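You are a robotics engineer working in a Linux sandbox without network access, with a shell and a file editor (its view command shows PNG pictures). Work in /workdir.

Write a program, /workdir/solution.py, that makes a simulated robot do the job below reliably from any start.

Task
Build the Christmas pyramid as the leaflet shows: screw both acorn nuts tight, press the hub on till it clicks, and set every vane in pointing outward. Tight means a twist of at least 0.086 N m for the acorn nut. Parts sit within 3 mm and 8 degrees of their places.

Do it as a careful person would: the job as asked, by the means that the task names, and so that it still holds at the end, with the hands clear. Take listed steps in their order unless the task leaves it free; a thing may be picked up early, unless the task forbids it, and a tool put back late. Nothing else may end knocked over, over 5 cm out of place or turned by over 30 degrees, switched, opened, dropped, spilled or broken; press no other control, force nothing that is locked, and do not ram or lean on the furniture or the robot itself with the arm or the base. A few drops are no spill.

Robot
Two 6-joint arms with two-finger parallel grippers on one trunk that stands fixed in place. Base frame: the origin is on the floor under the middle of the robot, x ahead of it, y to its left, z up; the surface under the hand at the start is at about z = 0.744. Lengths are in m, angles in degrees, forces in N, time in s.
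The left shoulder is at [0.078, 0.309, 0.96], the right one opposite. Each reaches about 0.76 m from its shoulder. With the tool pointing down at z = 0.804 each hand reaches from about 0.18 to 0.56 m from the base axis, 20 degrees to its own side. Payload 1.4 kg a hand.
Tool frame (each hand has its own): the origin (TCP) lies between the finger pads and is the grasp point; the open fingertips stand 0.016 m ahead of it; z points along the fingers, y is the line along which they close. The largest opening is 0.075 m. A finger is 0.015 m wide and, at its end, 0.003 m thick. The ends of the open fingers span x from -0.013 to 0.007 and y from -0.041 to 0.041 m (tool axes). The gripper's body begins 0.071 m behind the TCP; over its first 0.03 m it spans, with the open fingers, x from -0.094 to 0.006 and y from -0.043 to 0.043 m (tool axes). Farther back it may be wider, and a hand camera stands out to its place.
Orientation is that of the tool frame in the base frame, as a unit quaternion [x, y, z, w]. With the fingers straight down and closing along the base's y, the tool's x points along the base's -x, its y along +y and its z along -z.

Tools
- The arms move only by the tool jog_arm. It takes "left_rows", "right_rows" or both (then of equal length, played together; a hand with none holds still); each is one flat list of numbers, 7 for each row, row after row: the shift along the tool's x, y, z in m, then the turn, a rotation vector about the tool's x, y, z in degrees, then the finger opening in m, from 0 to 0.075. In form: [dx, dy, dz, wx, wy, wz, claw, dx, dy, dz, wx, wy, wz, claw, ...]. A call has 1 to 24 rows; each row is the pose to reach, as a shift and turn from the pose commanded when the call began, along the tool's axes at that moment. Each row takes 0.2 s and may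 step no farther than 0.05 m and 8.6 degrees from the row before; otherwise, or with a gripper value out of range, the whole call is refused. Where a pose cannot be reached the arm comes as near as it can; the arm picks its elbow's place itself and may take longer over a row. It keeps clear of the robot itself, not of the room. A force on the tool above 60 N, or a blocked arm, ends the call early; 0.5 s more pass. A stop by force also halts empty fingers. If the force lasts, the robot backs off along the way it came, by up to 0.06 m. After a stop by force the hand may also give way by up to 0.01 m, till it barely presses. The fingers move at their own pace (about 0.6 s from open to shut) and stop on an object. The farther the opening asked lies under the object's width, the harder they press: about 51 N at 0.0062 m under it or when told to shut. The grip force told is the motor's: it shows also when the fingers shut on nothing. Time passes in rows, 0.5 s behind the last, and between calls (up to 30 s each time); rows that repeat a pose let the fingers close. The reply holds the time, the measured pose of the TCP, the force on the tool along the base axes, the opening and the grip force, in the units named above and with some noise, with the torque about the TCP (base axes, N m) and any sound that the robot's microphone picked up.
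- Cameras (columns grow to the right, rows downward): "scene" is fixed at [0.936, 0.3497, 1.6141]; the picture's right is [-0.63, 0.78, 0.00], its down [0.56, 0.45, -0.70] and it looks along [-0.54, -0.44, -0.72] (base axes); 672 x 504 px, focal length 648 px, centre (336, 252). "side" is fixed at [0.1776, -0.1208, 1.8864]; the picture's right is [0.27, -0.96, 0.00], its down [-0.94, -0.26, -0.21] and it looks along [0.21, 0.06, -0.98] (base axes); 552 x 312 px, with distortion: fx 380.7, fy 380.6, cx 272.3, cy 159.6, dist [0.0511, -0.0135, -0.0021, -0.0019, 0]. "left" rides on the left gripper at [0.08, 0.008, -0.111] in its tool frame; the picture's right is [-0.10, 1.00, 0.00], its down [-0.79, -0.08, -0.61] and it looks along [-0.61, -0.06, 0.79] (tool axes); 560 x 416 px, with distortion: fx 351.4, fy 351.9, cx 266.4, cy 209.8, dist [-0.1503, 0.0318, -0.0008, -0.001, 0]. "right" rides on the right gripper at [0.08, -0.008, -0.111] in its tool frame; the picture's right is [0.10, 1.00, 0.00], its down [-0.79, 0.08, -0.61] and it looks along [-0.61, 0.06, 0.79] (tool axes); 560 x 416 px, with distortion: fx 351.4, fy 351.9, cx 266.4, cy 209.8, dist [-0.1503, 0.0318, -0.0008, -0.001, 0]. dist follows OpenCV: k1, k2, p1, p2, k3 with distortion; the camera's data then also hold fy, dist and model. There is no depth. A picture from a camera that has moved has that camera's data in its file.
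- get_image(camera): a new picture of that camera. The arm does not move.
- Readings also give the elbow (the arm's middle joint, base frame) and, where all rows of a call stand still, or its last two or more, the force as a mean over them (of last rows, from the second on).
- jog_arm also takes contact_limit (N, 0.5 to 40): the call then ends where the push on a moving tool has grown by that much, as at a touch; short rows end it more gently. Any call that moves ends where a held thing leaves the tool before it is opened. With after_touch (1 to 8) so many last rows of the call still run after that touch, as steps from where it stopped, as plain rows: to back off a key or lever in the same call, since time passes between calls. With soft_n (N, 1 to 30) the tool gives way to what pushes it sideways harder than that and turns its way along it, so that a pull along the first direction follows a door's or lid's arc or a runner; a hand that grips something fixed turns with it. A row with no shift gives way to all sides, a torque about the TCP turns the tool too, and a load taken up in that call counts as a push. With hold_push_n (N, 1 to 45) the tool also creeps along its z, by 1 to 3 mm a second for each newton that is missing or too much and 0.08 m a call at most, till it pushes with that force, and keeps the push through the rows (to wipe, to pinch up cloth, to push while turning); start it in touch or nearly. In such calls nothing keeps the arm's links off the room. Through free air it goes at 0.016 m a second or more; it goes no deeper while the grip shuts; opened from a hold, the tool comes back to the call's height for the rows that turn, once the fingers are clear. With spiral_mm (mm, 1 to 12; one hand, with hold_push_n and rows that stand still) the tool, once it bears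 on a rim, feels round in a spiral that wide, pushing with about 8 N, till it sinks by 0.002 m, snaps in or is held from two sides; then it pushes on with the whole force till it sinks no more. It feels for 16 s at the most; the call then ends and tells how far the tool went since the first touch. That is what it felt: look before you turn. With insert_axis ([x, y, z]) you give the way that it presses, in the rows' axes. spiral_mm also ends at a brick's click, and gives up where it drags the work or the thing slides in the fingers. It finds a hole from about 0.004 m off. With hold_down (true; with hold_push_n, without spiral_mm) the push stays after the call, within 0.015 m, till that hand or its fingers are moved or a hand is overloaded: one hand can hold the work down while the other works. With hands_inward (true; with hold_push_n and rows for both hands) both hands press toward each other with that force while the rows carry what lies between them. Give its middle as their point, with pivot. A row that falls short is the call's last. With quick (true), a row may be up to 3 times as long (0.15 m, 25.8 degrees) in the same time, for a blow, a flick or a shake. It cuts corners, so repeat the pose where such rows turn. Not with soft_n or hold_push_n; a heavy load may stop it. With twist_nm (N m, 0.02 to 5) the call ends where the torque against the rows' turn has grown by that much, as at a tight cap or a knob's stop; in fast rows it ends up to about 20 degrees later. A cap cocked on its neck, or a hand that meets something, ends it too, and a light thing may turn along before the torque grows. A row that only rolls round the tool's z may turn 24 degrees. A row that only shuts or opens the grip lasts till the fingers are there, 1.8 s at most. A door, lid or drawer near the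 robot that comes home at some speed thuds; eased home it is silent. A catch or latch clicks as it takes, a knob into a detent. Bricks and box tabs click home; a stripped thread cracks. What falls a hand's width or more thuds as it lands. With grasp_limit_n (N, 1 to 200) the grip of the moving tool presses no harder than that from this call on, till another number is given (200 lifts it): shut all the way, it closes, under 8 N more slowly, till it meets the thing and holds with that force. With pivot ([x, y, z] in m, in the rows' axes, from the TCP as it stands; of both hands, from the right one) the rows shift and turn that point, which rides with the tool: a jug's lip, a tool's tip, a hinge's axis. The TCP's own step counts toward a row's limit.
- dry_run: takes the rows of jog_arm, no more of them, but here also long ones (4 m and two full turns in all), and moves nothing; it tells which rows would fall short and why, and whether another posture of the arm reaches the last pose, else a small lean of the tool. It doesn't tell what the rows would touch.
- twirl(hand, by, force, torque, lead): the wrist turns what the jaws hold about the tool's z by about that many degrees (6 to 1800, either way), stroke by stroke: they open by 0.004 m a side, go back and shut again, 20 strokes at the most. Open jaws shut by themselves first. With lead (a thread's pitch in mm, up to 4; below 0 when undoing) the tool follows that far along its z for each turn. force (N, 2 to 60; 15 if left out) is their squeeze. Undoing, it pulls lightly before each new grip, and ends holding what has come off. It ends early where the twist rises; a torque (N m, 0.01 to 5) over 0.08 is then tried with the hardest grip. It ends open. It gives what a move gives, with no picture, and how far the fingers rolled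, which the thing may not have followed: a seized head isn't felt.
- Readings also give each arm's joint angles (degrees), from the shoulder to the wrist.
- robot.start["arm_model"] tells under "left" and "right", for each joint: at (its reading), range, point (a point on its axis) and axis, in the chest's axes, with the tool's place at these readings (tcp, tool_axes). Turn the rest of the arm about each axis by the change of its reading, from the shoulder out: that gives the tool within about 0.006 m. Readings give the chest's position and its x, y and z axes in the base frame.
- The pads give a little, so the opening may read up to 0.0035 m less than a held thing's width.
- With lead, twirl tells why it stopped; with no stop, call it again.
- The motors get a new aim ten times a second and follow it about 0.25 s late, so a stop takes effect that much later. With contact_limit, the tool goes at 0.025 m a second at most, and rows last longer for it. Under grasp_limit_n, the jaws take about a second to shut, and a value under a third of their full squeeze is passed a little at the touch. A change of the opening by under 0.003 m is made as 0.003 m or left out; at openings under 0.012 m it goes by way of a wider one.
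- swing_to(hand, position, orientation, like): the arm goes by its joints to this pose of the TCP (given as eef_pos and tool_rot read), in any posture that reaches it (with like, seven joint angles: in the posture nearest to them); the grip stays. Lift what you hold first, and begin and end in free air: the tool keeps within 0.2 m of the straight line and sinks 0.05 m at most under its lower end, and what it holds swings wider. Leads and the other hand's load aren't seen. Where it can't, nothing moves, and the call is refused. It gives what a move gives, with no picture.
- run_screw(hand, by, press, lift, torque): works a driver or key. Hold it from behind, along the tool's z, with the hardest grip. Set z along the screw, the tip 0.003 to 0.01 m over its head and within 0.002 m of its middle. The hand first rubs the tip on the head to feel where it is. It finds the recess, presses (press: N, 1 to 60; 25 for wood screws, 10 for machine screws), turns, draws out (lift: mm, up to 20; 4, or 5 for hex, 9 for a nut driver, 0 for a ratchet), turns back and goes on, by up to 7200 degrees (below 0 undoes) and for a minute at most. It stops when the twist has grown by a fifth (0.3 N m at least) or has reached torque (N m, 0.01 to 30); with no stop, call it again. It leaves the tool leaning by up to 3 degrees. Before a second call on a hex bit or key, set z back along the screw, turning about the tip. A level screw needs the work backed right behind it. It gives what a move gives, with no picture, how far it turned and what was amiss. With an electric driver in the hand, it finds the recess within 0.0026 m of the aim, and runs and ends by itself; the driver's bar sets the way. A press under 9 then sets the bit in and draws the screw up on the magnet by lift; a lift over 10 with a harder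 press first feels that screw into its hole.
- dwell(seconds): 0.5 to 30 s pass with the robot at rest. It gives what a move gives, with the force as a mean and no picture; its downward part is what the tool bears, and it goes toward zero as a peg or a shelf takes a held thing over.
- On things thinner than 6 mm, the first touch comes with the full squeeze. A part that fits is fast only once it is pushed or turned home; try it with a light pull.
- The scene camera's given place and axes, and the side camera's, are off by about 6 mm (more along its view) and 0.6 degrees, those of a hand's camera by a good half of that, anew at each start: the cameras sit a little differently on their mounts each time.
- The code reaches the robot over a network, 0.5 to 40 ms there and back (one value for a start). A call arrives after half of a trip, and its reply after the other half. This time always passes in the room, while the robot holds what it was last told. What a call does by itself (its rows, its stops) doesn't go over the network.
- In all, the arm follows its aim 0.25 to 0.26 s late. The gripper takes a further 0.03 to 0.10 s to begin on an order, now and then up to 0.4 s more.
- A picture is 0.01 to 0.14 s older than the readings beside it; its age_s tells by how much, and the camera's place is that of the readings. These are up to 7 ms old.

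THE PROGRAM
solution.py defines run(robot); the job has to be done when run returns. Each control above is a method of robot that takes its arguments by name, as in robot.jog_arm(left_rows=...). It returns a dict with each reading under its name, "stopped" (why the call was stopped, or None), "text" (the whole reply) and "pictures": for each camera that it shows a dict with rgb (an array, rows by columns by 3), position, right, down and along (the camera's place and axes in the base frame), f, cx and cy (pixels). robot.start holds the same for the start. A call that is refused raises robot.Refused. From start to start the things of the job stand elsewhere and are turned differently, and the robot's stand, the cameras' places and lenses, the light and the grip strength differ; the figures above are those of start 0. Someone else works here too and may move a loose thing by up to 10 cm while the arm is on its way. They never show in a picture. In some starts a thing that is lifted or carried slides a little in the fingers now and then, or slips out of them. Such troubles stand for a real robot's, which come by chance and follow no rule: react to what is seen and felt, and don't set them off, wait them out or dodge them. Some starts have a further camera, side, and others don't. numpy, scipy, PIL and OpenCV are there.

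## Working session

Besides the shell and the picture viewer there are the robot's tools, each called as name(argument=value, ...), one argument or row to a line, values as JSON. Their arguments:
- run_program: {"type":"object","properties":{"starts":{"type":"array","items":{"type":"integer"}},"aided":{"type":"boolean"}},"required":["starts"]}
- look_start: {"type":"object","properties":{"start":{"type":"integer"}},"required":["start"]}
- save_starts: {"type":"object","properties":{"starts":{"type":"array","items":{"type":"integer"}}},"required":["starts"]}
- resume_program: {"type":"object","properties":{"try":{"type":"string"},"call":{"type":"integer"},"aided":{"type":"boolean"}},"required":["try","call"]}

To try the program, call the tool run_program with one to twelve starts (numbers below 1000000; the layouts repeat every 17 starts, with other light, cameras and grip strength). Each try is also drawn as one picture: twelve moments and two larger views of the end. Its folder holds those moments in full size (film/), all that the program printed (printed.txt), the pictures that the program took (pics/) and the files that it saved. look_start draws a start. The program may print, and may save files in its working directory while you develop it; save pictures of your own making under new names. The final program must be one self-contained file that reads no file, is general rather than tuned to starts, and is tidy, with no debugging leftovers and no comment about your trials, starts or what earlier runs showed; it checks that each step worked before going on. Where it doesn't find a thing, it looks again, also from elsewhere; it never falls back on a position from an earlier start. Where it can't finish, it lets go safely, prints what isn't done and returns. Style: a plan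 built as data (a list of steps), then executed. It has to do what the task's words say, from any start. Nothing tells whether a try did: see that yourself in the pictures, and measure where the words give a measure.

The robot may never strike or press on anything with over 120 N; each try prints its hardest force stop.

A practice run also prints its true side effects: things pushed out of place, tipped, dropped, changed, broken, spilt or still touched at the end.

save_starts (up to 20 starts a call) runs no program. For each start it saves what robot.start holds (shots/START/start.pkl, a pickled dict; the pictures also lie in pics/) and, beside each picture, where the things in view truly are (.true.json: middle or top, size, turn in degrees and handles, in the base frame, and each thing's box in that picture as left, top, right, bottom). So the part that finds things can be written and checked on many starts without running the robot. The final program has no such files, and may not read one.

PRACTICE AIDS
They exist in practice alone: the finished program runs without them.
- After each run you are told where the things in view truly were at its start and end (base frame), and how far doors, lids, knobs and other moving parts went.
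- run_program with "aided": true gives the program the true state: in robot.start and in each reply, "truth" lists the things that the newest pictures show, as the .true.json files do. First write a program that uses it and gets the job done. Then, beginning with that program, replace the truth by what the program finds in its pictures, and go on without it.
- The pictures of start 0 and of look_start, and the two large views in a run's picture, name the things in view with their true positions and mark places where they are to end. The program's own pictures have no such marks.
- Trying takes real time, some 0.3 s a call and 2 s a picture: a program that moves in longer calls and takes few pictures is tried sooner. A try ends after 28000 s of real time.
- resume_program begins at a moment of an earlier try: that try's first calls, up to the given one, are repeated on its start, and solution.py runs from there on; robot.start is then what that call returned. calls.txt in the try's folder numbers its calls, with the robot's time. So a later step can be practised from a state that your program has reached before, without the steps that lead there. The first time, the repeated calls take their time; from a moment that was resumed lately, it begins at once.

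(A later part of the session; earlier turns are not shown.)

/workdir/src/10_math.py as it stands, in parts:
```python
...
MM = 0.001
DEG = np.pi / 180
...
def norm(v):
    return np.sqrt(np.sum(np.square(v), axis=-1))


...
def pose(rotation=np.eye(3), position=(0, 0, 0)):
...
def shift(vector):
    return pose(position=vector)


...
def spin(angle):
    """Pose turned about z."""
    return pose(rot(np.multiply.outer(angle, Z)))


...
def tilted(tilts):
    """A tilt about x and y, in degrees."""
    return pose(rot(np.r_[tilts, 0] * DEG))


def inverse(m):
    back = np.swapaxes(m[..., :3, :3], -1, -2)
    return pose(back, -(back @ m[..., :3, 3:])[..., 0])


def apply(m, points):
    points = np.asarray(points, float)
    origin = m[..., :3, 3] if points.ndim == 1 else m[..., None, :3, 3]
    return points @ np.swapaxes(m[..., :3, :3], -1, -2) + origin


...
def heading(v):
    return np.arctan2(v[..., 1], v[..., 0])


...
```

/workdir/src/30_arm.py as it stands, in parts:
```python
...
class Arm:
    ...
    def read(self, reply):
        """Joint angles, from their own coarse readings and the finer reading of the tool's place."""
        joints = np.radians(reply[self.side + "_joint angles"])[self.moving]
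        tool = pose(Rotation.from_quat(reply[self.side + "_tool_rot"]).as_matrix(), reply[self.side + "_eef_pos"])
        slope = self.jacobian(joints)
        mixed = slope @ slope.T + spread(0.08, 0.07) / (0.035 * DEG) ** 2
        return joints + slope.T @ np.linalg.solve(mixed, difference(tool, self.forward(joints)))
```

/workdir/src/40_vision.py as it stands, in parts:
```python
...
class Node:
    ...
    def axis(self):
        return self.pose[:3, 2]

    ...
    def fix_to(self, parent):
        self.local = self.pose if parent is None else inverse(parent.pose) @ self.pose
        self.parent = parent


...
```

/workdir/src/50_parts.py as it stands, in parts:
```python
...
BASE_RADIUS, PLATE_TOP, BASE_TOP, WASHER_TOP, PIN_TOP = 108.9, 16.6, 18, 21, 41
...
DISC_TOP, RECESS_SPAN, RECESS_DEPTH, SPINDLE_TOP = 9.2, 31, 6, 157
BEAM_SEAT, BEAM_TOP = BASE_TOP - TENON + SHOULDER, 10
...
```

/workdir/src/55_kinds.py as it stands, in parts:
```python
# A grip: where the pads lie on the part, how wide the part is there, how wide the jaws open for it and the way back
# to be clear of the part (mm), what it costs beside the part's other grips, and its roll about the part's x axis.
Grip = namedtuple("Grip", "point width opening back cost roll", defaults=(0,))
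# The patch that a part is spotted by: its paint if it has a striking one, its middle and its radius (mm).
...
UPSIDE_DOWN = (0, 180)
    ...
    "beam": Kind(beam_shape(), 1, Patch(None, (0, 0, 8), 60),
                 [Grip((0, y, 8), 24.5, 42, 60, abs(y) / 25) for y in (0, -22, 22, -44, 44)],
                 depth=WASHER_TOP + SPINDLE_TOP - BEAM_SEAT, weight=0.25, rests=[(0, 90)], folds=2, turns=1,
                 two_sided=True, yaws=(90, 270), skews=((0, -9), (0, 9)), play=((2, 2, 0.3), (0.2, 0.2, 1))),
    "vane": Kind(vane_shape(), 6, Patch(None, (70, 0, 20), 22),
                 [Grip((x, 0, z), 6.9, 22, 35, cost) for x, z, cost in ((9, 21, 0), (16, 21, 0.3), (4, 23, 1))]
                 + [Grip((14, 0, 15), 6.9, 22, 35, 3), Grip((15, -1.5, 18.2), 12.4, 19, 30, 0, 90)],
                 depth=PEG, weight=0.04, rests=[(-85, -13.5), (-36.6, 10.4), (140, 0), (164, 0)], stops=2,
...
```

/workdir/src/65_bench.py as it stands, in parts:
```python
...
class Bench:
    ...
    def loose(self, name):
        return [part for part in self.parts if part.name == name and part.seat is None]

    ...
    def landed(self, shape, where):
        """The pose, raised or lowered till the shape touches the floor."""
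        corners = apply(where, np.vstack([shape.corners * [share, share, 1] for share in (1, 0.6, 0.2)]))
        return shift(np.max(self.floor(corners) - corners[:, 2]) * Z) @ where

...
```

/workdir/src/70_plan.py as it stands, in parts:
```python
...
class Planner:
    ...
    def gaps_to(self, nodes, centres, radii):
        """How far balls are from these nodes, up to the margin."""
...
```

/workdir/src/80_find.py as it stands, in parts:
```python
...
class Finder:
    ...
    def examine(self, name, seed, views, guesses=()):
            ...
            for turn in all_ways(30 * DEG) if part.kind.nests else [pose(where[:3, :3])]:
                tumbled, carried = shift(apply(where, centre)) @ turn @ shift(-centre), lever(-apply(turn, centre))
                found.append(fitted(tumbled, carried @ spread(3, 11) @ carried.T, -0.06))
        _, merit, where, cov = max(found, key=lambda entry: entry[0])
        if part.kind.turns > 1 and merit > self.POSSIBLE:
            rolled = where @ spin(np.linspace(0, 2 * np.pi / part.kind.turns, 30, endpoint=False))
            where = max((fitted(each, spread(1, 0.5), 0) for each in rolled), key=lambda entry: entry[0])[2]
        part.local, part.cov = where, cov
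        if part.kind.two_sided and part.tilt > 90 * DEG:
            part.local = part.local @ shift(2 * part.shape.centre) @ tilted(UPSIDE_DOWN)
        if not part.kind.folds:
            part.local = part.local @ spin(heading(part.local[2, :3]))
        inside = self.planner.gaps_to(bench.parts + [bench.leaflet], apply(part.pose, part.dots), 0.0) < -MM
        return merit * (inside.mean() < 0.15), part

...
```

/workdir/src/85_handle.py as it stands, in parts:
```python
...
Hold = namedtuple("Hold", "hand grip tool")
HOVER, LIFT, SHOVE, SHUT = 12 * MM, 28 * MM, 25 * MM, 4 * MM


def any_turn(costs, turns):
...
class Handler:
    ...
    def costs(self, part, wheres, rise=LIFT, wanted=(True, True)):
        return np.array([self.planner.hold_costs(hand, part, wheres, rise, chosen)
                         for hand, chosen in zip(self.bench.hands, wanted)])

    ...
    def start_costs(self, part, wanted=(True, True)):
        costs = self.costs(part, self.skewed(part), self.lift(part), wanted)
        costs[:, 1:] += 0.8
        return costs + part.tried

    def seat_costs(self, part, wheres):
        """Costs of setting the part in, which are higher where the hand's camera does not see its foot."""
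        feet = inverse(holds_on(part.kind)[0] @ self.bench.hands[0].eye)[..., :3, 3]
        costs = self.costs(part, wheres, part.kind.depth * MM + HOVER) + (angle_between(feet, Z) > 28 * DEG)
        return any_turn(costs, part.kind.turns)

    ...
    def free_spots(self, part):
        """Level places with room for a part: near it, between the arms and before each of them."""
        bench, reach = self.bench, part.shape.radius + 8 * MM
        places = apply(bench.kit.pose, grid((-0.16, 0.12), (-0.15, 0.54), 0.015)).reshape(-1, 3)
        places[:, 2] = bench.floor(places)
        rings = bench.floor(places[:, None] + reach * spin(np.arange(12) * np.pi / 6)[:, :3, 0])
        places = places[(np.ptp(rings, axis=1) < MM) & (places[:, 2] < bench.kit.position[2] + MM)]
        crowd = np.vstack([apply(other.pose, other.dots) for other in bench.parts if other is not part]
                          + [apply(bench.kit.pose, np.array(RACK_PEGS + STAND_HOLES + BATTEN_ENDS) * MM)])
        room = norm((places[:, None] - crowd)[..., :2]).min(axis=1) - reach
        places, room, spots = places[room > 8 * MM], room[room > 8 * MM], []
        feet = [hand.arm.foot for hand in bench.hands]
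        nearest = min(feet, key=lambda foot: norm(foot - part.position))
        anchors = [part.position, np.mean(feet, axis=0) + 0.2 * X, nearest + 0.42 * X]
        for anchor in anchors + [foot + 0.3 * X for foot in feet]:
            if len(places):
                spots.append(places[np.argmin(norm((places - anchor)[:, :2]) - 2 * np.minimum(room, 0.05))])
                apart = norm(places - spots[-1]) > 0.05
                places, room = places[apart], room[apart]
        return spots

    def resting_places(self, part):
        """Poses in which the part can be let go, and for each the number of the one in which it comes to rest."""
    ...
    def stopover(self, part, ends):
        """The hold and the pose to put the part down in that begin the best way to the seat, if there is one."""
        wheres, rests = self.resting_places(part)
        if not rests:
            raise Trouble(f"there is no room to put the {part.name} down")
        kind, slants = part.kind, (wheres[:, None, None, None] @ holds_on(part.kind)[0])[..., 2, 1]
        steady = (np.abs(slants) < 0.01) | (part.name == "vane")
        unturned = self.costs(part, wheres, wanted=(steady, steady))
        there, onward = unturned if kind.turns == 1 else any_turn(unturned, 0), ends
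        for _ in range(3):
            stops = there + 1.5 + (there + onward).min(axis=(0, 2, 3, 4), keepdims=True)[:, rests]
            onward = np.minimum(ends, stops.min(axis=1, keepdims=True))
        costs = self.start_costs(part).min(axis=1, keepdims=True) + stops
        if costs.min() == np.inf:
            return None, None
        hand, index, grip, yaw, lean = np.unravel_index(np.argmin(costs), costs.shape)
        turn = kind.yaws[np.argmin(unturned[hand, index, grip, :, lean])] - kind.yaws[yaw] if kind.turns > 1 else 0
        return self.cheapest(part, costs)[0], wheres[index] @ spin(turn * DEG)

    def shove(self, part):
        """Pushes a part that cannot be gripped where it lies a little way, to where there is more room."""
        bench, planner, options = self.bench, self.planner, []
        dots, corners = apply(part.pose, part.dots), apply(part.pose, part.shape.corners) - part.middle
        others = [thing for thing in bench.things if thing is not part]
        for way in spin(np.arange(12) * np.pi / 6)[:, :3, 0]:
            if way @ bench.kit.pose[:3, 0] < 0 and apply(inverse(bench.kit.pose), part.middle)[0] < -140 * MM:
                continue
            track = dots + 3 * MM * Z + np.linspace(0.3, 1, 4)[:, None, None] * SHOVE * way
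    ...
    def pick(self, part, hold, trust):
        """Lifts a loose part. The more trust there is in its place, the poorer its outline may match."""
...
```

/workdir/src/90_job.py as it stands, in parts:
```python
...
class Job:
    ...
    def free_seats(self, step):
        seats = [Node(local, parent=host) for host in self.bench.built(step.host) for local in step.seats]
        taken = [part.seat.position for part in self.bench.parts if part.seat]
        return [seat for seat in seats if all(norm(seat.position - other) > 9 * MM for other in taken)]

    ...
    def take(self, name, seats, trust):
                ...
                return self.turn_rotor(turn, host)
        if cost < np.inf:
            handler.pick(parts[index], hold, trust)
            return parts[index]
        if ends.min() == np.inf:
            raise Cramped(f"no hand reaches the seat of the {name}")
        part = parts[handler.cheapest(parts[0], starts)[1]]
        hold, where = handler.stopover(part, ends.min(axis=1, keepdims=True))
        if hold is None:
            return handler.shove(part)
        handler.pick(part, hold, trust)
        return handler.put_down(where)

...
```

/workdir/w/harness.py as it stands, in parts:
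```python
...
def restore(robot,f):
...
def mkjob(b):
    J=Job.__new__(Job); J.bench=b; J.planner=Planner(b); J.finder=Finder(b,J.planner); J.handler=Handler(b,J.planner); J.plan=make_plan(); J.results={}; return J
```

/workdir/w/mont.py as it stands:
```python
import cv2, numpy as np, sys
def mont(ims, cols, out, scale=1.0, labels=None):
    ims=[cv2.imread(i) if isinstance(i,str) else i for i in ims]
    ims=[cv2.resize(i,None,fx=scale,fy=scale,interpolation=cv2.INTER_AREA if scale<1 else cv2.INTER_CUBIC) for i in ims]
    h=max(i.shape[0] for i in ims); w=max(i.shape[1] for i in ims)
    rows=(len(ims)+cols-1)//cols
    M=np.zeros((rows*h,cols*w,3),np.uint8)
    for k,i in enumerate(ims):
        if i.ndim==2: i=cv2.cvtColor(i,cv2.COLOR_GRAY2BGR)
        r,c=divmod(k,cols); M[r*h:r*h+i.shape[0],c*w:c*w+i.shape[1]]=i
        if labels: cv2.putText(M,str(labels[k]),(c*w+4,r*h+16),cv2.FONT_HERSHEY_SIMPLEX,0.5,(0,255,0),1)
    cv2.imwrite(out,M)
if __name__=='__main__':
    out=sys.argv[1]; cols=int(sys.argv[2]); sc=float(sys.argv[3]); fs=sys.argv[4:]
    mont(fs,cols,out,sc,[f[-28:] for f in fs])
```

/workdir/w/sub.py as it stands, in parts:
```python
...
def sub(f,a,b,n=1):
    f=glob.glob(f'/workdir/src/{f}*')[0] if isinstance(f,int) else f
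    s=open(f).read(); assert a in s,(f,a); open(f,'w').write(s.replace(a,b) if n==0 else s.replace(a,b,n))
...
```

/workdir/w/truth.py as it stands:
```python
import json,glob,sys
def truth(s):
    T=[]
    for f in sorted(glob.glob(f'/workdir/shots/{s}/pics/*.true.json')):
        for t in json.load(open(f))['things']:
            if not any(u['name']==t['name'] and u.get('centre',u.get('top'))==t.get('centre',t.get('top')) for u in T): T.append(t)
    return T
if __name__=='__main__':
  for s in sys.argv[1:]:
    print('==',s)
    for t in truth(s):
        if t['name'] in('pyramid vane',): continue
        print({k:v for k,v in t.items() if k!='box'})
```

```bash
cd /workdir; python - <<'E'
import cv2,numpy as np,glob
d='runs/067_start226/pics/'
fs=sorted(glob.glob(d+'*.png'),key=lambda f:int(f.split('/')[-1].split('_')[0]))
T=[]
for i,(x,y),r in ((120,(272,160),40),(121,(260,160),60),(122,(276,160),40),(123,(262,160),60),(124,(258,135),60),(125,(270,150),60),(126,(275,160),60),(103,(270,150),90),(104,(270,150),90),(105,(270,150),90),(106,(270,150),90),(107,(270,150),90)):
    im=cv2.imread(fs[i])[y-r:y+r,x-r:x+r]; im=(255*(im/255.)**0.7).astype(np.uint8); im=cv2.resize(im,(330,330),interpolation=cv2.INTER_CUBIC)[::-1,::-1].copy(); cv2.putText(im,f"{i} "+fs[i].split('/')[-1],(5,22),0,.6,(0,255,255),2); T.append(im)
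cv2.imwrite('w/a.png',np.vstack([np.hstack(T[i:i+4]) for i in (0,4,8)]))
E
cat src/60_hand.py
```

```text
# ---------------------------------------------------------------------------
# A hand: its shape, where it truly is, and how to move it through friction.
# ---------------------------------------------------------------------------

OPEN = 0.075
DOWN = np.diag([-1.0, 1, -1])
PAD = np.array([-1, 0, 9]) * MM
# Sections through a finger: z, x of its front and back edges, y of its inner and outer faces.
FINGER = np.array([(14, 6.6, -4.6, -0.7, 2.4), (-12.2, 7.2, -29.2, 0.25, 6.6), (-50, 7.5, -66, 2.45, 22)])


def finger_shape(side):
    sections = FINGER * [1, 1, 1, side, side]
    solids = [Convex([(x, y, s[0]) for s in sections[k:k + 2] for x in s[1:3] for y in s[3:]]) for k in (0, 1)]
    carriage = box((-94, 7.5), (side * 2, side * 23), (-68, -50))
    lines = [Line(sections[:, [1, 4, 0]]), Line(np.vstack([sections[0, [1, 3, 0]], sections[:2, [2, 3, 0]]]))]
    return Shape([], lines, solids + [carriage])


def finger_balls():
    """Balls (x, y, z, radius) that fill the finger on the side of positive y."""
    balls = []
    for z in (14, 10.5, 6, 1, -5, -11, -18, -26, -36, -48, -58):
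        front, back, inner, outer = (np.interp(-z, -FINGER[:, 0], FINGER[:, k]) for k in range(1, 5))
        inner, back = max(inner, 0), back - 2 if z > -40 else -94
        radius = (outer - inner) / 2 + 0.6
        count = int(np.ceil((front - back - 2 * radius) / (1.2 * radius + 1.5))) + 1
        balls += [(x, inner + radius, z, radius) for x in np.linspace(back + radius, front - radius, count)]
    return np.array(balls) * MM


FINGER_SHAPES = {side: finger_shape(side) for side in (-1, 1)}
FINGER_BALLS = finger_balls()
PALM_SHAPE = Shape([box((-94, 6), (-46, 46), (-86, -53)), Turned([(31, -200), (31, -86)], (-44, 0))])
BOOM_SHAPE = Shape([box((-20, 75), (-13, 13), (-132, -112)), box((72, 103), (-21, 21), (-136, -104))])
PALM_BALLS = np.array([(x, y, -69, 20) for x in (-80, -56, -32, -8) for y in (-29, -10, 10, 29)]
                      + [(-44, 0, z, 35) for z in (-105, -135)] + [(x, 0, -122, 16) for x in (-5, 12, 29, 46, 63)]
                      + [(87, 0, -120, 28)]) * MM
# The shelf that the arms stand on, with its front edges, and the mast.
TRUNK_SHAPE = Shape([], [Line([(160, -350, z), (160, 350, z)]) for z in (793, 858)],
                    [box((-130, 160), (-442, 442), (793, 858)), Turned([(45, 860), (35, 1700)], (-40, 0))])
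# Radii of the foot, the upper arm, the elbow, the forearm, the wrist and its motor.
LINK_RADII = (50, 45, 44, 38, 46, 42)


def gripper_balls(width):
    finger = FINGER_BALLS + [0, width / 2, 0, 0]
    return np.vstack([PALM_BALLS, finger, finger * [1, -1, 1, 1]])


class Trouble(Exception):
    """A step did not work out."""


class Cramped(Trouble):
    """No hand has the reach or the room for what is to be done."""


class Hand:
    """One arm with its gripper and camera.

    The readings miss the truth by degrees, so a Kalman filter learns from every picture: the joints'
    offsets and sag, the place of the foot, the camera's seat, a shift that grows as the arm stretches out,
    and a local rest that fades with travel.
    """

    OFFSET, SAG, FOOT, MOUNT, STRETCH, REST = (slice(k, k + 6) for k in range(0, 36, 6))
    PLAY = np.array([0.19, 0.04, 0.01, 0.03, 0.06, 0.04]) * DEG
    LOADED_PLAY = np.array([0, 0, 0, 0.1, 0.08, 0.1]) * DEG
    LEVERS = np.array([0.45, 0.4, 0.35, 0.22, 0.2, 0.13])
    STIFFNESS = np.array([80, 80, 80, 10, 10, 10])
    REST_COV = spread(0.9, 0.2)
    UNSURE_PLAY = np.array([0.06, 0.03, 0.02, 0.05, 0.06, 0.12]) * DEG

    def __init__(self, robot, side):
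        start = robot.start
        self.robot, self.side, self.arm = robot, side, Arm(start, side)
        self.state = np.zeros(36)
        self.state[self.SAG] = np.array([0, 1.3, 0.3, 5.5, 6.5, 0]) * DEG
        self.cov = block_diag(np.diag(np.array([0, 0.6, 0.5, 3, 1.5, 2.5]) * DEG) ** 2,
                              np.diag(np.array([0, 1, 1, 2.5, 4, 0]) * DEG) ** 2,
                              spread(15, (0.7, 0.8, 1.2)), spread(3.2, 0.35), spread((7, 4, 3), 0), self.REST_COV)
        # The more the wrist's pitch is off, the more a stretched arm falls short.
        coupling = np.eye(36)
        coupling[self.STRETCH.start, 3] = -0.15
        self.cov = coupling @ self.cov @ coupling.T
        self.joints, self.slack, self.clicked = self.arm.read(start), np.zeros(6), False
        self.drag = np.c_[np.zeros(6), [0.22, 0.25, 0.3, 0.28, 0.32, 0.28]] * DEG
        self.drag_cov = np.tile(np.diag([0.12, 0.15]) ** 2 * DEG ** 2, (6, 1, 1))
        self.command, self.adrift, self.seen_at = self.arm.forward(self.joints), True, self.joints
        self.mount = inverse(self.command) @ camera_pose(start["pictures"][side])
        self.opening, self.held, self.partner, self.finger_looks = OPEN, None, None, 0
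        self.camera = Node(np.eye(4))
        self.tool = Node(np.eye(4), parent=self.camera)
        lengths = norm(np.diff(self.arm.skeleton(self.joints), axis=0)) / MM
        self.links = [Shape([Turned([(0.6 * r, -r), (r, -0.4 * r), (r, length + 0.4 * r), (0.6 * r, length + r)])])
                      for r, length in zip(LINK_RADII, lengths)]
        self.note(start)
        self.berth = pose(DOWN, self.arm.foot * [1, 1.35, 1] + [0.21, 0, 0.08])
        self.parked_nodes = self.nodes(self.solve(self.berth)[0])

    # What the hand knows of itself.

    def note(self, reply):
        joints = self.arm.read(reply)
        self.pass_through(joints)
        self.reply, self.width = reply, reply[self.side + "_gripper_width"]
        self.empty = self.width < 1.5 * MM or reply[self.side + "_grip_force"] < 1
        self.clicked |= re.search("heard.*(snap|click)", reply.get("text", "")) is not None
        self.force, self.torque = (np.array(reply[self.side + key]) for key in ("_ft_force", "_wrist_torque"))
        self.update_nodes()

    def update_nodes(self):
        self.pose = self.tool_at(self.joints)
        self.camera.local, self.tool.local = self.pose @ self.eye, inverse(self.eye)

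    def pass_through(self, joints):
        self.slack = np.clip(self.slack - (joints - self.joints), -self.PLAY, self.PLAY)
        self.joints = joints

    def overhang(self, joints):
        """The lever of the hand's weight about each joint."""
        frames = self.arm.frames(joints)
        weight = apply(frames[5] @ self.arm.tool, [-0.04, 0, -0.11])
        levers = [weight - apply(frame, point) for frame, point in zip(frames, self.arm.points)]
        axes = [frame[..., :3, :3] @ axis for frame, axis in zip(frames, self.arm.axes)]
        return np.stack([r[..., 0] * a[..., 1] - r[..., 1] * a[..., 0] for r, a in zip(levers, axes)], axis=-1)

    def true_joints(self, joints):
        overhang = self.overhang(joints)
        sag = self.state[self.SAG] * overhang + self.LOADED_PLAY * np.tanh(overhang / 0.003)
        return joints + self.slack + self.state[self.OFFSET] + sag

    @property
    def stand(self):
        return nudged(shift(self.arm.foot), self.state[self.FOOT]) @ shift(-self.arm.foot)

    def tool_at(self, joints):
        rest = self.state[self.REST] + self.arm.stretch(joints)[..., None] * self.state[self.STRETCH]
        return nudged(self.stand @ self.arm.forward(self.true_joints(joints)), rest)

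    @property
    def eye(self):
        """The camera's pose in the tool frame."""
        return nudged(self.mount, self.state[self.MOUNT])

    def solve(self, tools, rounds=7):
        """Joint readings that truly put the tool at these poses, and the room left to the limits."""
        joints, room = self.arm.solve(inverse(self.stand) @ tools)
        for _ in range(rounds):
            joints, room = self.arm.solve(self.arm.forward(joints) @ inverse(self.tool_at(joints)) @ tools)
        return joints, room

    def nodes(self, joints):
        """The hand as solids: two fingers, palm, camera boom, then the links."""
        tool = self.tool_at(joints)
        nodes = [Node(tool @ shift(side * self.width / 2 * Y), shape=FINGER_SHAPES[side]) for side in (-1, 1)]
        nodes += [Node(tool, shape=PALM_SHAPE), Node(tool, shape=BOOM_SHAPE)]
        points = apply(self.stand, self.arm.skeleton(self.true_joints(joints)))
        nodes += [Node(pose(tilt_onto(Z, b - a), a), shape=link) for a, b, link in zip(points, points[1:], self.links)]
        for node in nodes:
            node.margin = 1.5 * MM
        return nodes

    def balls(self, joints, width):
        """Balls that fill palm, fingers and arm in a stack of postures: centres, radii and gaps to its own links."""
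        local = gripper_balls(width)
        points = apply(self.stand, self.arm.skeleton(self.true_joints(joints)))
        centres, radii = [apply(self.tool_at(joints), local[:, :3])], [local[:, 3]]
        for link, count in ((1, 8), (3, 8), (4, 3), (5, 3)):
            share = np.linspace(0, 1, count)[:, None]
            centres.append(points[:, link, None] * (1 - share) + points[:, link + 1, None] * share)
            radii.append(np.full(count, LINK_RADII[link] * MM))
        links = np.concatenate([points[:, :1] - 0.04 * Z, points[:, :1], centres[1], centres[2][:, :-2]], axis=1)
        own = norm(centres[0][:, :len(PALM_BALLS), None] - links[:, None]).min(axis=2) - PALM_BALLS[:, 3] - 0.035
        return np.concatenate(centres, axis=1), np.concatenate(radii), own

    def loosen(self, doubt=0):
        """Frees the camera's node for a fit, as far as its pose is unsure. Gives that pose's slope by the state."""
        tool, eye = self.pose, self.camera.position
        carried = lever(eye - tool[:3, 3])
        by_joint = carried @ self.arm.jacobian(self.true_joints(self.joints))
        slope = np.hstack([by_joint, by_joint * self.overhang(self.joints), lever(eye - self.arm.foot),
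                           block_diag(tool[:3, :3], tool[:3, :3]), carried * self.arm.stretch(self.joints), carried])
        self.cov[self.REST, self.REST] += doubt
        self.camera.cov = slope @ self.cov @ slope.T
        return slope

    def forget(self):
        """Lets what was learnt of the last posture fade with the way gone since."""
        way = self.joints - self.seen_at
        keep = np.ones(36)
        keep[self.REST] = np.exp(-norm(way) / 0.6 - 0.01)
        self.state, self.cov, self.seen_at = self.state * keep, self.cov * np.outer(keep, keep), self.joints
        play = self.arm.jacobian(self.joints) * self.UNSURE_PLAY * min(norm(way) / DEG, 1)
        self.cov[self.REST, self.REST] += (1 - keep[-1] ** 2) * self.REST_COV + play @ play.T
        self.update_nodes()

    def learn(self, slope, twist, cov):
        """Takes over what a fit made of slope @ state: its change and its new covariance."""
        before = slope @ self.cov @ slope.T
        gain = np.linalg.solve(before, slope @ self.cov).T
        self.state = self.state + gain @ twist
        self.cov = self.cov - gain @ (before - cov) @ gain.T
        self.cov = (self.cov + self.cov.T) / 2
        self.update_nodes()

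    # Moving.

    def friction(self, joints):
        """How far each joint trails its command."""
        return self.drag[:, 1] + np.abs(self.overhang(joints)) * [0, 0.8, 0.2, 0.5, 0, 0] * DEG

    def learn_drag(self, lead, miss):
        """A Kalman filter for each joint's standing error and friction, from where a free move ended."""
        slopes = np.c_[np.ones(6), lead]
        self.drag_cov += np.diag([0.025, 0.012]) ** 2 * DEG ** 2
        along = np.einsum("jab,jb->ja", self.drag_cov, slopes) * (np.abs(lead) > 0.9)[:, None]
        gains = along / (np.sum(along * slopes, axis=1) + (0.22 * DEG) ** 2)[:, None]
        self.drag += gains * np.clip(miss, -0.8 * DEG, 0.8 * DEG)[:, None]
        self.drag_cov -= gains[:, :, None] * along[:, None]

    def send(self, commands, **options):
        """Plays joint commands as rows. Tells whether they ran to their end."""
        tools = [self.command]
        for tool in self.arm.forward(np.array(commands)):
            step = difference(tool, tools[-1])
            count = int(max(norm(step[:3]) / 0.048, norm(step[3:]) / (8.4 * DEG))) + 1
            tools += list(nudged(tools[-1], np.linspace(0, step, count + 1)[1:]))
        for first in range(1, len(tools), 24):
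            steps = inverse(self.command) @ tools[first:first + 24]
            shifts, turns = np.round(steps[:, :3, 3], 4), np.round(rotvec(steps[:, :3, :3]) / DEG, 2)
            rows = np.c_[shifts, turns, np.full(len(steps), self.opening)]
            reply = self.robot.jog_arm(**{self.side + "_rows": rows.ravel().tolist()}, **options)
            self.command = self.command @ pose(rot(turns[-1] * DEG), shifts[-1])
            done = not reply["stopped"] and "out of reach" not in reply["text"]
            if not done:
                self.command = self.arm.forward(self.arm.read(reply))
                self.adrift = self.partner.adrift = True
                break
        self.note(reply)
        if self.held is not None and ("left the tool" in reply["text"] or self.empty):
            part, self.held = self.held, None
            part.fix_to(None)
            raise Trouble(f"the {part.name} slipped out of the fingers")
        return done

    def anchor(self):
        """Rows count from the last command, which any stop leaves unknown. A swing on the spot sets it anew."""
        if self.adrift:
            tool, like = self.arm.forward(self.joints), list(self.reply[self.side + "_joint angles"])
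            position, turn = np.round(tool[:3, 3], 4), np.round(Rotation.from_matrix(tool[:3, :3]).as_quat(), 4)
            with contextlib.suppress(self.robot.Refused):
                self.note(self.robot.swing_to(hand=self.side, position=position.tolist(), orientation=turn.tolist(),
                                              like=like))
                self.command, self.adrift = pose(Rotation.from_quat(turn).as_matrix(), position), False

    def strain(self, joints, force, torque=(0, 0, 0)):
        """How far the joints' commands must lead for the pads to exert a force and a torque."""
        torque = torque + np.cross(self.tool_at(joints)[:3, :3] @ PAD, force)
        return self.arm.jacobian(self.true_joints(joints)).T @ np.r_[force, torque] / self.STIFFNESS

    def resting(self, joints):
        """The command that just holds a posture."""
        return joints + self.drag[:, 0] + (0 if self.held is None else self.strain(joints, self.held.kind.weight * Z))

    def follow(self, path, free=False, push=0, **options):
        """Runs through postures, a row each, with every joint led by as much as it trails. May push down as well."""
        lead, commands = np.zeros(6), []
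        for joints in path:
            lead = np.clip(lead + (joints - self.joints) / (0.1 * DEG), -1, 1)
            commands.append(self.resting(joints) + lead * self.friction(joints) + self.strain(joints, -push * Z))
            self.pass_through(joints)
        done = self.send(commands, **options)
        if done and free:
            miss = path[-1] - self.joints
            self.adrift |= np.abs(miss).max() > 2 * DEG
            if not self.adrift:
                self.learn_drag(lead, miss)
            self.adrift |= norm(self.arm.jacobian(self.joints)[:3] @ miss) > 4 * MM
        return done

    def press(self, force, torque=(0, 0, 0), rows=3):
        """Leans on what the hand touches."""
        strain = self.strain(self.joints, force, torque)
        return self.send([self.resting(self.joints) + strain * min((k + 1) / rows, 1) for k in range(rows + 2)])

    def line(self, start, goal, step):
        """Postures along the straight way between two tool poses, and the room they leave to the limits."""
        way = difference(goal, start)
        count = int(max(norm(way[:3]), norm(way[3:]) * 0.12) / step) + 1
        return self.solve(nudged(start, np.linspace(0, way, count + 1)[1:]))

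    def glide(self, *goals, step=4 * MM, **options):
        """Moves along straight lines, as far as the arm reaches."""
        self.anchor()
        paths, rooms = zip(*(self.line(a, b, step) for a, b in zip((self.pose,) + goals, goals)))
        path = np.vstack(paths)[np.minimum.accumulate(np.concatenate(rooms)) > DEG]
        return len(path) > 0 and self.follow(path, **options)

    def settle(self, goal):
        """Glides to a pose, and again while friction leaves the tool too high or too low."""
        for _ in range(4):
            self.glide(goal, step=2 * MM)
            if abs(self.pose[2, 3] - goal[2, 3]) < 1.5 * MM:
                break

    def jaws(self, opening, squeeze=None):
        self.opening = float(np.clip(opening, 0, OPEN))
        rows, options = (7, {"grasp_limit_n": squeeze}) if squeeze else (3, {})
        return self.send([self.resting(self.joints)] * rows, **options)
```

View /workdir/w/a.png

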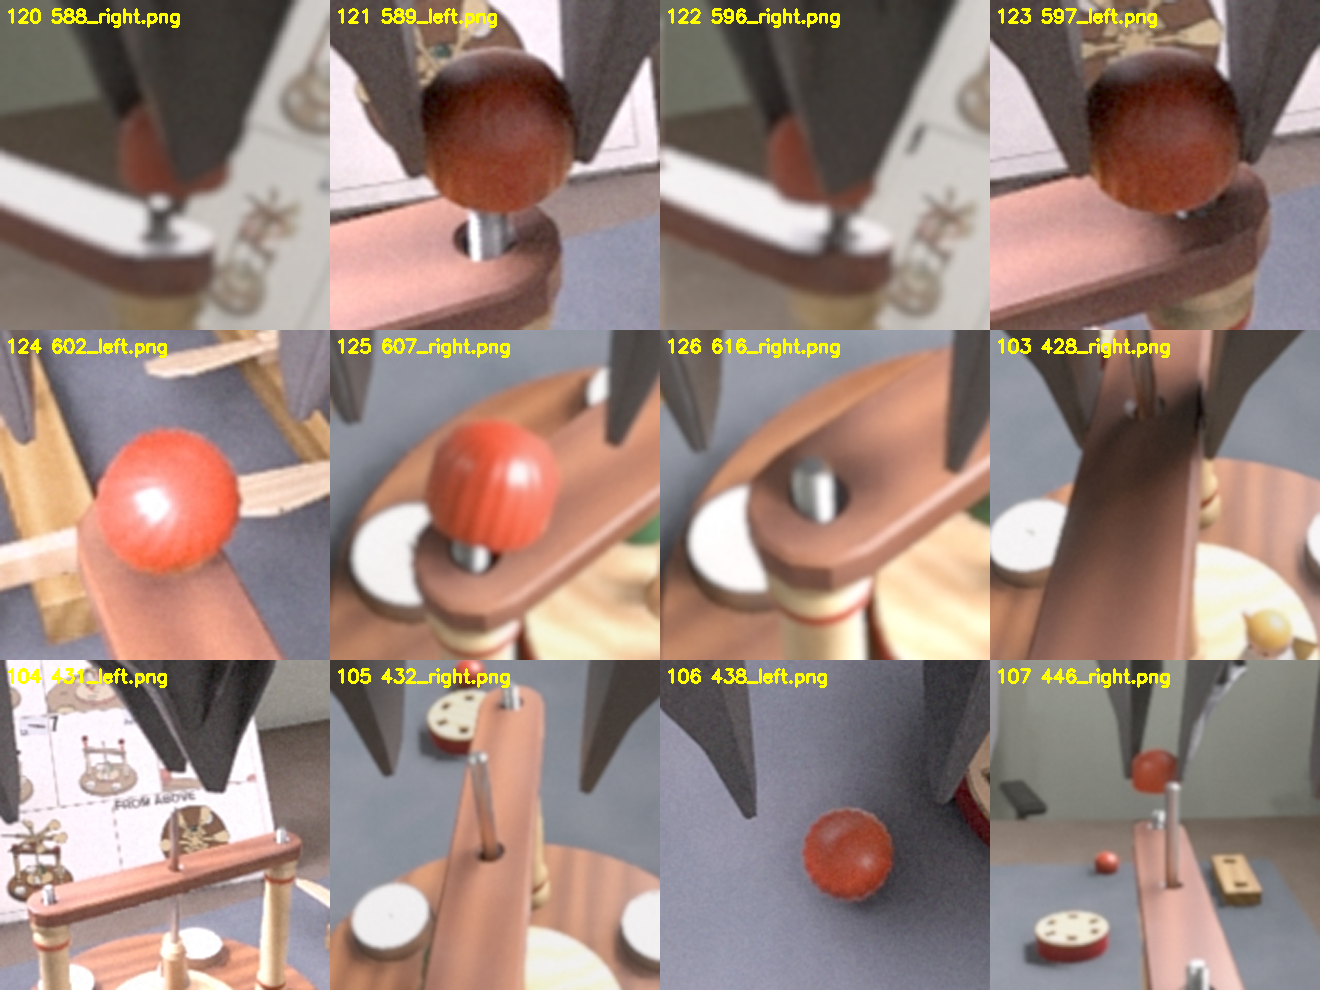

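```bash
cd /workdir; grep -n "\.roll\b" src/*.py | grep -v np.roll; grep -n "def tilted" -A4 src/10_math.py; grep -n "def apply" -A8 src/10_math.py; grep -n "self.centre\|self.radius" src/20_shapes.py; cat w/sub.py; grep "^==" runs/061_start169/log.txt | sed -n 8,20p; grep "^==" runs/061_start175/log.txt | tail -22 | head -12; sed -n 322,345p runs/067_start220/calls.txt | tr '\n' ';'; ls -d runs/06[0-2]_* | tr '\n' ' '
```

```text
src/70_plan.py:16:        tools.append(at(*grip.point) @ tilted((grip.roll, 0)) @ turns @ shift(-PAD))
src/70_plan.py:20:            narrow = not grip.roll and np.ptp(solid.corners[:, 1]) < grip.width * MM
80:def tilted(tilts):
81-    """A tilt about x and y, in degrees."""
82-    return pose(rot(np.r_[tilts, 0] * DEG))
83-
84-
90:def apply(m, points):
91-    points = np.asarray(points, float)
92-    origin = m[..., :3, 3] if points.ndim == 1 else m[..., None, :3, 3]
93-    return points @ np.swapaxes(m[..., :3, :3], -1, -2) + origin
94-
95-
96-def nudged(m, twist):
97-    """m shifted by twist[:3] and turned about its own origin by twist[3:]."""
98-    return pose(rot(twist[..., 3:]) @ m[..., :3, :3], m[..., :3, 3] + twist[..., :3])
133:        self.centre, self.radius, self.square, self.up = np.asarray(centre, float) * MM, radius * MM, square, up
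136:        if self.up * (eye[2] - self.centre[2]) < 0.12 * norm(eye - self.centre):
139:            angle = np.linspace(0, 2 * np.pi, max(int(2 * np.pi * self.radius / step), 10), endpoint=False)
141:            return self.centre + self.radius * out, np.cross(Z, out)
143:        corners = self.centre + np.sqrt(2) * self.radius * np.c_[np.cos(angle), np.sin(angle), np.zeros(5)]
167:        self.centre = (self.corners.min(axis=0) + self.corners.max(axis=0)) / 2
168:        self.radius = norm(self.corners - self.centre).max()
import glob
def sub(f,a,b,n=1):
    f=glob.glob(f'/workdir/src/{f}*')[0] if isinstance(f,int) else f
    s=open(f).read(); assert a in s,(f,a); open(f,'w').write(s.replace(a,b) if n==0 else s.replace(a,b,n))
def block(f,a,z,b):
    f=glob.glob(f'/workdir/src/{f}*')[0] if isinstance(f,int) else f
    s=open(f).read(); i=s.index(a); j=s.index(z,i+1) if z else len(s); open(f,'w').write(s[:i]+b+s[j:])
== set in tea light attempt 0 call 217 t 480 wall 574 cpu 61
== set in pillar attempt 0 call 270 t 592 wall 768 cpu 68
== set in pillar attempt 0 call 298 t 647 wall 837 cpu 73
== check pyramid attempt 0 call 326 t 698 wall 898 cpu 77
== set in beam attempt 0 call 334 t 721 wall 912 cpu 78
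== set in nut attempt 0 call 364 t 773 wall 990 cpu 82
== screw tight nut attempt 0 call 387 t 822 wall 1060 cpu 86
== set in nut attempt 0 call 501 t 1071 wall 1539 cpu 89
== screw tight nut attempt 0 call 526 t 1128 wall 1620 cpu 93
== set in hub attempt 0 call 646 t 1396 wall 2150 cpu 98
== press home hub attempt 0 call 672 t 1441 wall 2205 cpu 102
== set in vane attempt 0 call 685 t 1469 wall 2239 cpu 103
== set in vane attempt 0 call 710 t 1511 wall 2291 cpu 107
== set in carousel attempt 0 call 27 t 69 wall 101 cpu 15
== set in carousel attempt 1 call 48 t 122 wall 144 cpu 21
== set in spruce attempt 0 call 81 t 198 wall 239 cpu 37
== set in angel attempt 0 call 107 t 262 wall 312 cpu 44
== set in tea light attempt 0 call 211 t 464 wall 726 cpu 60
== set in tea light attempt 0 call 237 t 522 wall 791 cpu 63
== set in tea light attempt 0 call 262 t 570 wall 849 cpu 67
== set in tea light attempt 0 call 290 t 634 wall 925 cpu 73
== set in tea light attempt 1 call 290 t 634 wall 927 cpu 74
== set in tea light attempt 2 call 300 t 673 wall 956 cpu 79
== set in tea light attempt 3 call 306 t 697 wall 973 cpu 81
== set in tea light attempt 4 call 312 t 720 wall 989 cpu 84
322 705.8 s jog_arm;323 706.9 s jog_arm;324 708.8 s jog_arm;325 711.0 s jog_arm;326 713.8 s jog_arm;327 714.9 s jog_arm;328 715.6 s swing_to;329 718.3 s jog_arm;330 723.7 s jog_arm;331 725.0 s jog_arm;332 725.8 s swing_to;333 730.3 s jog_arm;334 730.3 s get_image;335 735.8 s jog_arm;336 735.8 s get_image;337 767.0 s jog_arm;338 767.0 s get_image;339 772.5 s jog_arm;340 772.5 s get_image;341 780.3 s jog_arm;342 780.3 s get_image;343 785.7 s jog_arm;344 785.7 s get_image;345 794.0 s jog_arm;runs/060_start149 runs/061_start161 runs/061_start162 runs/061_start163 runs/061_start165 runs/061_start166 runs/061_start167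 runs/061_start169 runs/061_start171 runs/061_start172 runs/061_start174 runs/061_start175 runs/061_start176 runs/062_start175 
```

save_starts(
  starts=[220,226],
)

```text
shots/220: start.pkl, pics/000_scene.true.json, pics/000_right.true.json, pics/000_left.true.json, pics/000_side.true.json
shots/226: start.pkl, pics/000_scene.true.json, pics/000_right.true.json, pics/000_left.true.json, pics/000_side.true.json
```

```bash
cd /workdir/w; cat > e139.py <<'E'
from sub import *
sub(55,'''# to be clear of the part (mm), what it costs beside the part's other grips, and its roll about the part's x axis.
Grip = namedtuple("Grip", "point width opening back cost roll", defaults=(0,))''','''# to be clear of the part (mm), what it costs beside the part's other grips, and its tilts about the part's x and y.
Grip = namedtuple("Grip", "point width opening back cost tilts", defaults=((0, 0),))''')
sub(55,'12.4, 19, 30, 0, 90)','12.4, 19, 30, 0, (90, 0))')
sub(55,'''for y in (0, -22, 22, -44, 44)],
                 depth=WASHER_TOP + SPINDLE_TOP - BEAM_SEAT, weight=0.25, rests=[(0, 90)], folds=2, turns=1,
                 two_sided=True, yaws=(90, 270), skews=((0, -9), (0, 9)), play=((2, 2, 0.3), (0.2, 0.2, 1))),''','''for y in (0, -22, 22, -44, 44)]
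                 + [Grip((-4, y, 5), BEAM_TOP, 23, 35, abs(y) / 25, (0, -90)) for y in (0, -35, 35)],
                 depth=WASHER_TOP + SPINDLE_TOP - BEAM_SEAT, weight=0.25, rests=[(0, 90)], settle=(0, 57), slant=0.6,
                 folds=2, turns=1, two_sided=True, yaws=(90, 270), skews=((0, -9), (0, 9)),
                 play=((2, 2, 0.3), (0.2, 0.2, 1))),''')
sub(70,'tilted((grip.roll, 0))','tilted(grip.tilts)')
sub(70,'not grip.roll and','not any(grip.tilts) and')
sub(80,'''        if part.kind.two_sided and part.tilt > 90 * DEG:
            part.local = part.local @ shift(2 * part.shape.centre) @ tilted(UPSIDE_DOWN)
''','''        if part.kind.two_sided and part.tilt > 90 * DEG:
            part.local = part.local @ shift(2 * part.shape.centre) @ tilted(UPSIDE_DOWN)
        if part.kind.two_sided and part.local[2, 0] > 0.5:
            part.local = part.local @ spin(np.pi)
''')
sub(85,'''HOVER, LIFT, SHOVE, SHUT = 12 * MM, 28 * MM, 25 * MM, 4 * MM
''','''HOVER, LIFT, SHOVE, SHUT = 12 * MM, 28 * MM, 25 * MM, 4 * MM
SPOT_RADIUS = 58 * MM  # the most that a part needs clear all round: a longer one is turned to fit
''')
sub(85,'bench, reach = self.bench, part.shape.radius + 8 * MM','bench, reach = self.bench, min(part.shape.radius + 8 * MM, SPOT_RADIUS)')
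sub(85,'''        steady = (np.abs(slants) < 0.01) | (part.name == "vane")
        unturned = self.costs(part, wheres, wanted=(steady, steady))
''','''        dots, others = apply(wheres, part.dots), [thing for thing in self.bench.things if thing is not part]
        jutting = norm((dots - apply(wheres, [part.shape.centre]))[..., :2]) > SPOT_RADIUS
        fouled = np.any(jutting & (self.planner.gaps_to(others, dots + 9 * MM * Z, 0.0) < 6 * MM), axis=1)
        steady = ((np.abs(slants) < 0.01) | (kind.turns == 1)) & ~fouled[:, None, None, None]
        unturned = self.costs(part, wheres, wanted=(steady, steady))
''')
sub(85,'''    def shove(self, part):''','''    def hindrance(self, part):
        """The loose part, if there is one, but for which this one could be taken."""
        parts = self.bench.parts
        if self.start_costs(part).min() < np.inf:
            return None
        for other in [other for other in parts if other is not part and not other.seat]:
            if norm(other.middle - part.middle) < other.shape.radius + part.shape.radius + 20 * MM:
                parts.remove(other)
                freed = self.start_costs(part).min() < np.inf
                parts.append(other)
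                if freed:
                    return other
        return None

    def shove(self, part):''')
sub(90,'''        if hold is None:
            return handler.shove(part)
        handler.pick(part, hold, trust)
''','''        hindrance = None if hold else handler.hindrance(part)
        if hindrance:
            hold, where = handler.stopover(hindrance, 0)
        if hold is None:
            return handler.shove(part)
        handler.pick(hindrance or part, hold, trust)
''')
E
python e139.py; cat > t220.py <<'E'
from harness import *
b,k=restore(None,'061_start169/ck_334.pkl'); J=mkjob(b); H=J.handler; P=J.planner
p=b.loose('beam')[0]; print(b.kit.pose,heading(b.kit.pose[:3,0])/DEG,b.trunk.local[:3,3]); print([(q.name,np.round(apply(inverse(b.kit.pose),q.position)/MM)) for q in b.parts if not q.seat and q.name!='vane'])
seats=J.free_seats(J.plan[10]); p.fix_to(None)
ends=H.seat_costs(p,[s.pose for s in seats]).min(axis=1,keepdims=True); print(ends.min(axis=(1,3,4)))
c=b.base.position+[.281-.406,.049,0]; print(apply(inverse(b.kit.pose),c)/MM)
def test(c,yaw,tilt=90):
    p.local=b.landed(p.shape,shift(c)@spin(yaw*DEG)@tilted((0,tilt))@shift(-p.shape.centre)); t=time.time()
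    s=H.start_costs(p); hold,where=H.stopover(p,ends)
    print(np.round(apply(inverse(b.kit.pose),c)/MM),yaw,tilt,'start',s.min(axis=(1,2,3,4)),'direct %.1f'%(s.min(axis=1,keepdims=True)+ends).min(),hold and (hold.hand.side,hold.grip.point,np.round(apply(inverse(b.kit.pose),where[:3,3])/MM),where[:3,2]),'%.1fs'%(time.time()-t))
test(c,-14); test(c,166)
for x,y,yaw in ((-130,0,0),(-135,-30,10),(-120,90,-30),(-150,140,20),(-200,0,0),(-100,150,80)): test(apply(b.kit.pose,[x*MM,y*MM,0]),yaw)
E
export OMP_NUM_THREADS=1 OPENBLAS_NUM_THREADS=1; python t220.py
```

```text
[[ 0.99  0.12  0.    0.4 ]
 [-0.12  0.99  0.   -0.01]
 [ 0.    0.    1.    0.75]
 [ 0.    0.    0.    1.  ]] -6.893772685847301 [0.01 0.   0.01]
[('beam', array([-159.,    0.,    8.])), ('hub', array([-40., 190.,   1.])), ('nut', array([-61., 345.,   1.])), ('nut', array([-77., 285.,   1.]))]
[[0.57 1.45 1.45 2.33 2.33  inf  inf  inf]
 [0.48 1.35 1.35 2.22 2.22  inf  inf  inf]]
[-125.95   33.73    0.  ]
[-126.   34.    0.] -14 90 start [0.66 0.64] direct inf ('left', (-4, 0, 5), array([-81., 463.,  10.]), array([-0.73,  0.42,  0.54])) 3.6s
[-126.   34.    0.] 166 90 start [0.66 0.64] direct inf ('left', (-4, 0, 5), array([-89., 467.,  10.]), array([ 0.73, -0.42,  0.54])) 3.6s
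[-130.    0.    0.] 0 90 start [0.35 0.35] direct inf ('left', (-4, 0, 5), array([-81., 463.,  10.]), array([-0.73,  0.42,  0.54])) 3.6s
[-135.  -30.    0.] 10 90 start [0.87 0.88] direct inf ('left', (-4, 0, 5), array([ -6., 463.,  10.]), array([-0.73,  0.42,  0.54])) 3.4s
[-120.   90.    0.] -30 90 start [0.43 0.35] direct inf ('left', (-4, 0, 5), array([-89., 467.,  10.]), array([ 0.73, -0.42,  0.54])) 3.9s
[-150.  140.    0.] 20 90 start [0.44 0.39] direct inf ('left', (-4, 0, 5), array([-81., 463.,  10.]), array([-0.73,  0.42,  0.54])) 3.8s
[-200.    0.    0.] 0 90 start [inf inf] direct inf None 3.4s
[-100.  150.    0.] 80 90 start [0.37 0.63] direct inf ('left', (-4, 0, 5), array([-81., 463.,  10.]), array([-0.73,  0.42,  0.54])) 3.7s
```

```bash
cd /workdir/w; cat > t220b.py <<'E'
exec(open('t220.py').read().split('test(c,-14)')[0])
test(c,-14)
print(np.round(apply(inverse(b.kit.pose),H.free_spots(p))/MM))
wheres,rests=H.resting_places(p)
dots, others = apply(wheres, p.dots), [t for t in b.things if t is not p]
jutting = norm((dots - apply(wheres, [p.shape.centre]))[..., :2]) > SPOT_RADIUS
fouled = np.any(jutting & (P.gaps_to(others, dots + 9 * MM * Z, 0.0) < 6 * MM), axis=1)
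C=H.costs(p,wheres).min(axis=(0,2,3,4)); C[fouled]=-1
print(np.round(C.reshape(-1,12),1))
for lee in (0,3):
  P.leeway=lee*MM
  for t in (0,90):
    for x,y,yaw in ((-200,0,0),(-195,60,0),(-170,-20,0)): test(apply(b.kit.pose,[x*MM,y*MM,0]),yaw,t)
E
export OMP_NUM_THREADS=1 OPENBLAS_NUM_THREADS=1; python t220b.py | tail -32
```

```text
[[-115.  120.    0.]
 [  80.  165.    0.]
 [  20.  315.    0.]
 [ -85.  465.  -12.]
 [  65.  225.    0.]]
[[ 0.4 -1.   0.4  1.6 -1.  -1.   0.4 -1.   0.4  1.6 -1.  -1. ]
 [-1.  -1.   0.4  0.5 -1.  -1.  -1.  -1.   0.4  0.5 -1.  -1. ]
 [-1.  -1.   3.1  4.3 -1.  -1.  -1.  -1.   3.   3.3 -1.  -1. ]
 [-1.   1.3  1.4  1.4 -1.   0.5 -1.   1.3  1.4  1.4 -1.   0.5]
 [-1.   0.4  0.4  0.4 -1.   0.4 -1.   0.4  0.4  0.4 -1.   0.4]
 [ 3.8  3.7  3.9  inf -1.   inf -1.   3.8  3.3  3.1 -1.   3. ]
 [ 1.2  1.1 -1.  -1.  -1.   1.1  1.2  1.1 -1.  -1.  -1.   1.1]
 [ 0.3  0.3 -1.  -1.  -1.   0.3  0.3  0.3 -1.  -1.  -1.   0.3]
 [ 3.6  3.3 -1.  -1.  -1.   4.4  inf  4.3 -1.  -1.  -1.   3.3]
 [ 0.3  0.4  1.2  1.1  1.1  0.3  0.3  0.4  1.2  1.1  1.1  0.3]
 [ 0.3  0.4  0.3  0.3  0.3  0.3  0.3  0.4  0.3  0.3  0.3  0.3]
 [ 3.1 -1.   3.3  3.2  3.2  3.1  3.5 -1.   3.6  3.3  3.1  3. ]
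 [-1.   1.2  1.2 -1.   1.2 -1.  -1.   1.2  1.2 -1.   1.2 -1. ]
 [ 0.3  0.3  0.3 -1.   0.3 -1.   0.3  0.3  0.3 -1.   0.3 -1. ]
 [-1.   3.2  3.1 -1.   5.3 -1.   inf  3.9  3.4 -1.   3.1 -1. ]]
[-200.    0.    0.] 0 0 start [inf inf] direct inf None 1.6s
[-195.   60.    0.] 0 0 start [inf inf] direct inf None 1.6s
[-170.  -20.    0.] 0 0 start [1.19 1.2 ] direct 4.2 ('left', (0, 0, 8), array([-115.,  120.,   17.]), array([0., 0., 1.])) 1.8s
[-200.    0.    0.] 0 90 start [inf inf] direct inf None 3.1s
[-195.   60.    0.] 0 90 start [3.26 3.13] direct inf ('left', (-4, 35, 5), array([-81., 463.,  10.]), array([-0.73,  0.42,  0.54])) 3.5s
[-170.  -20.    0.] 0 90 start [0.45 0.43] direct inf ('left', (-4, 0, 5), array([ -6., 463.,  10.]), array([-0.73,  0.42,  0.54])) 3.3s
[-200.    0.    0.] 0 0 start [10.36 10.39] direct 12.4 ('left', (0, 0, 8), array([-115.,  120.,   17.]), array([0., 0., 1.])) 2.4s
[-195.   60.    0.] 0 0 start [4.69 4.75] direct 8.7 ('left', (0, 0, 8), array([-115.,  120.,   17.]), array([0., 0., 1.])) 2.4s
[-170.  -20.    0.] 0 0 start [1.24 1.23] direct 2.8 ('left', (0, 0, 8), array([-115.,  120.,   17.]), array([0., 0., 1.])) 2.3s
[-200.    0.    0.] 0 90 start [8.95 8.81] direct inf ('left', (-4, 0, 5), array([-81., 463.,  10.]), array([-0.73,  0.42,  0.54])) 3.8s
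[-195.   60.    0.] 0 90 start [2.77 2.82] direct inf ('left', (-4, 0, 5), array([-81., 463.,  10.]), array([-0.73,  0.42,  0.54])) 4.0s
[-170.  -20.    0.] 0 90 start [0.45 0.43] direct inf ('left', (-4, 0, 5), array([ -6., 463.,  10.]), array([-0.73,  0.42,  0.54])) 3.6s
```

```bash
cd /workdir; for d in runs/0[456]*_start*; do s=${d##*start}; if [ $((s%17)) = 5 ] && [ -f $d/log.txt ]; then echo $d $(grep "^== .* nut" $d/log.txt | awk '{print $2,$8}' | tr '\n' ' ') $(ls $d | grep -c ck_); fi; done; sed -n 548,572p runs/067_start226/calls.txt | tr '\n' ';'
```

```text
runs/040_start56 1
runs/042_start73 set 337 screw 361 set 458 screw 483 24
runs/045_start107 set 426 screw 464 set 560 screw 596 26
runs/053_start124 set 322 screw 349 set 451 screw 481 25
runs/055_start141 set 469 screw 494 set 594 screw 618 26
runs/058_start158 set 372 set 383 screw 427 set 531 screw 586 25
runs/061_start175 21
runs/062_start175 5
548 1235.5 s get_image;549 1241.9 s jog_arm;550 1244.8 s jog_arm;551 1250.2 s jog_arm;552 1252.1 s jog_arm;553 1252.1 s get_image;554 1254.5 s jog_arm;555 1255.9 s jog_arm;556 1257.8 s jog_arm;557 1267.2 s jog_arm;558 1268.1 s jog_arm;559 1269.2 s jog_arm;560 1274.5 s jog_arm;561 1275.7 s jog_arm;562 1275.7 s get_image;563 1276.9 s jog_arm;564 1278.9 s jog_arm;565 1280.0 s jog_arm;566 1281.7 s jog_arm;567 1287.1 s jog_arm;568 1289.4 s jog_arm;569 1289.4 s get_image;570 1294.3 s jog_arm;571 1294.3 s get_image;572 1318.6 s jog_arm;
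```

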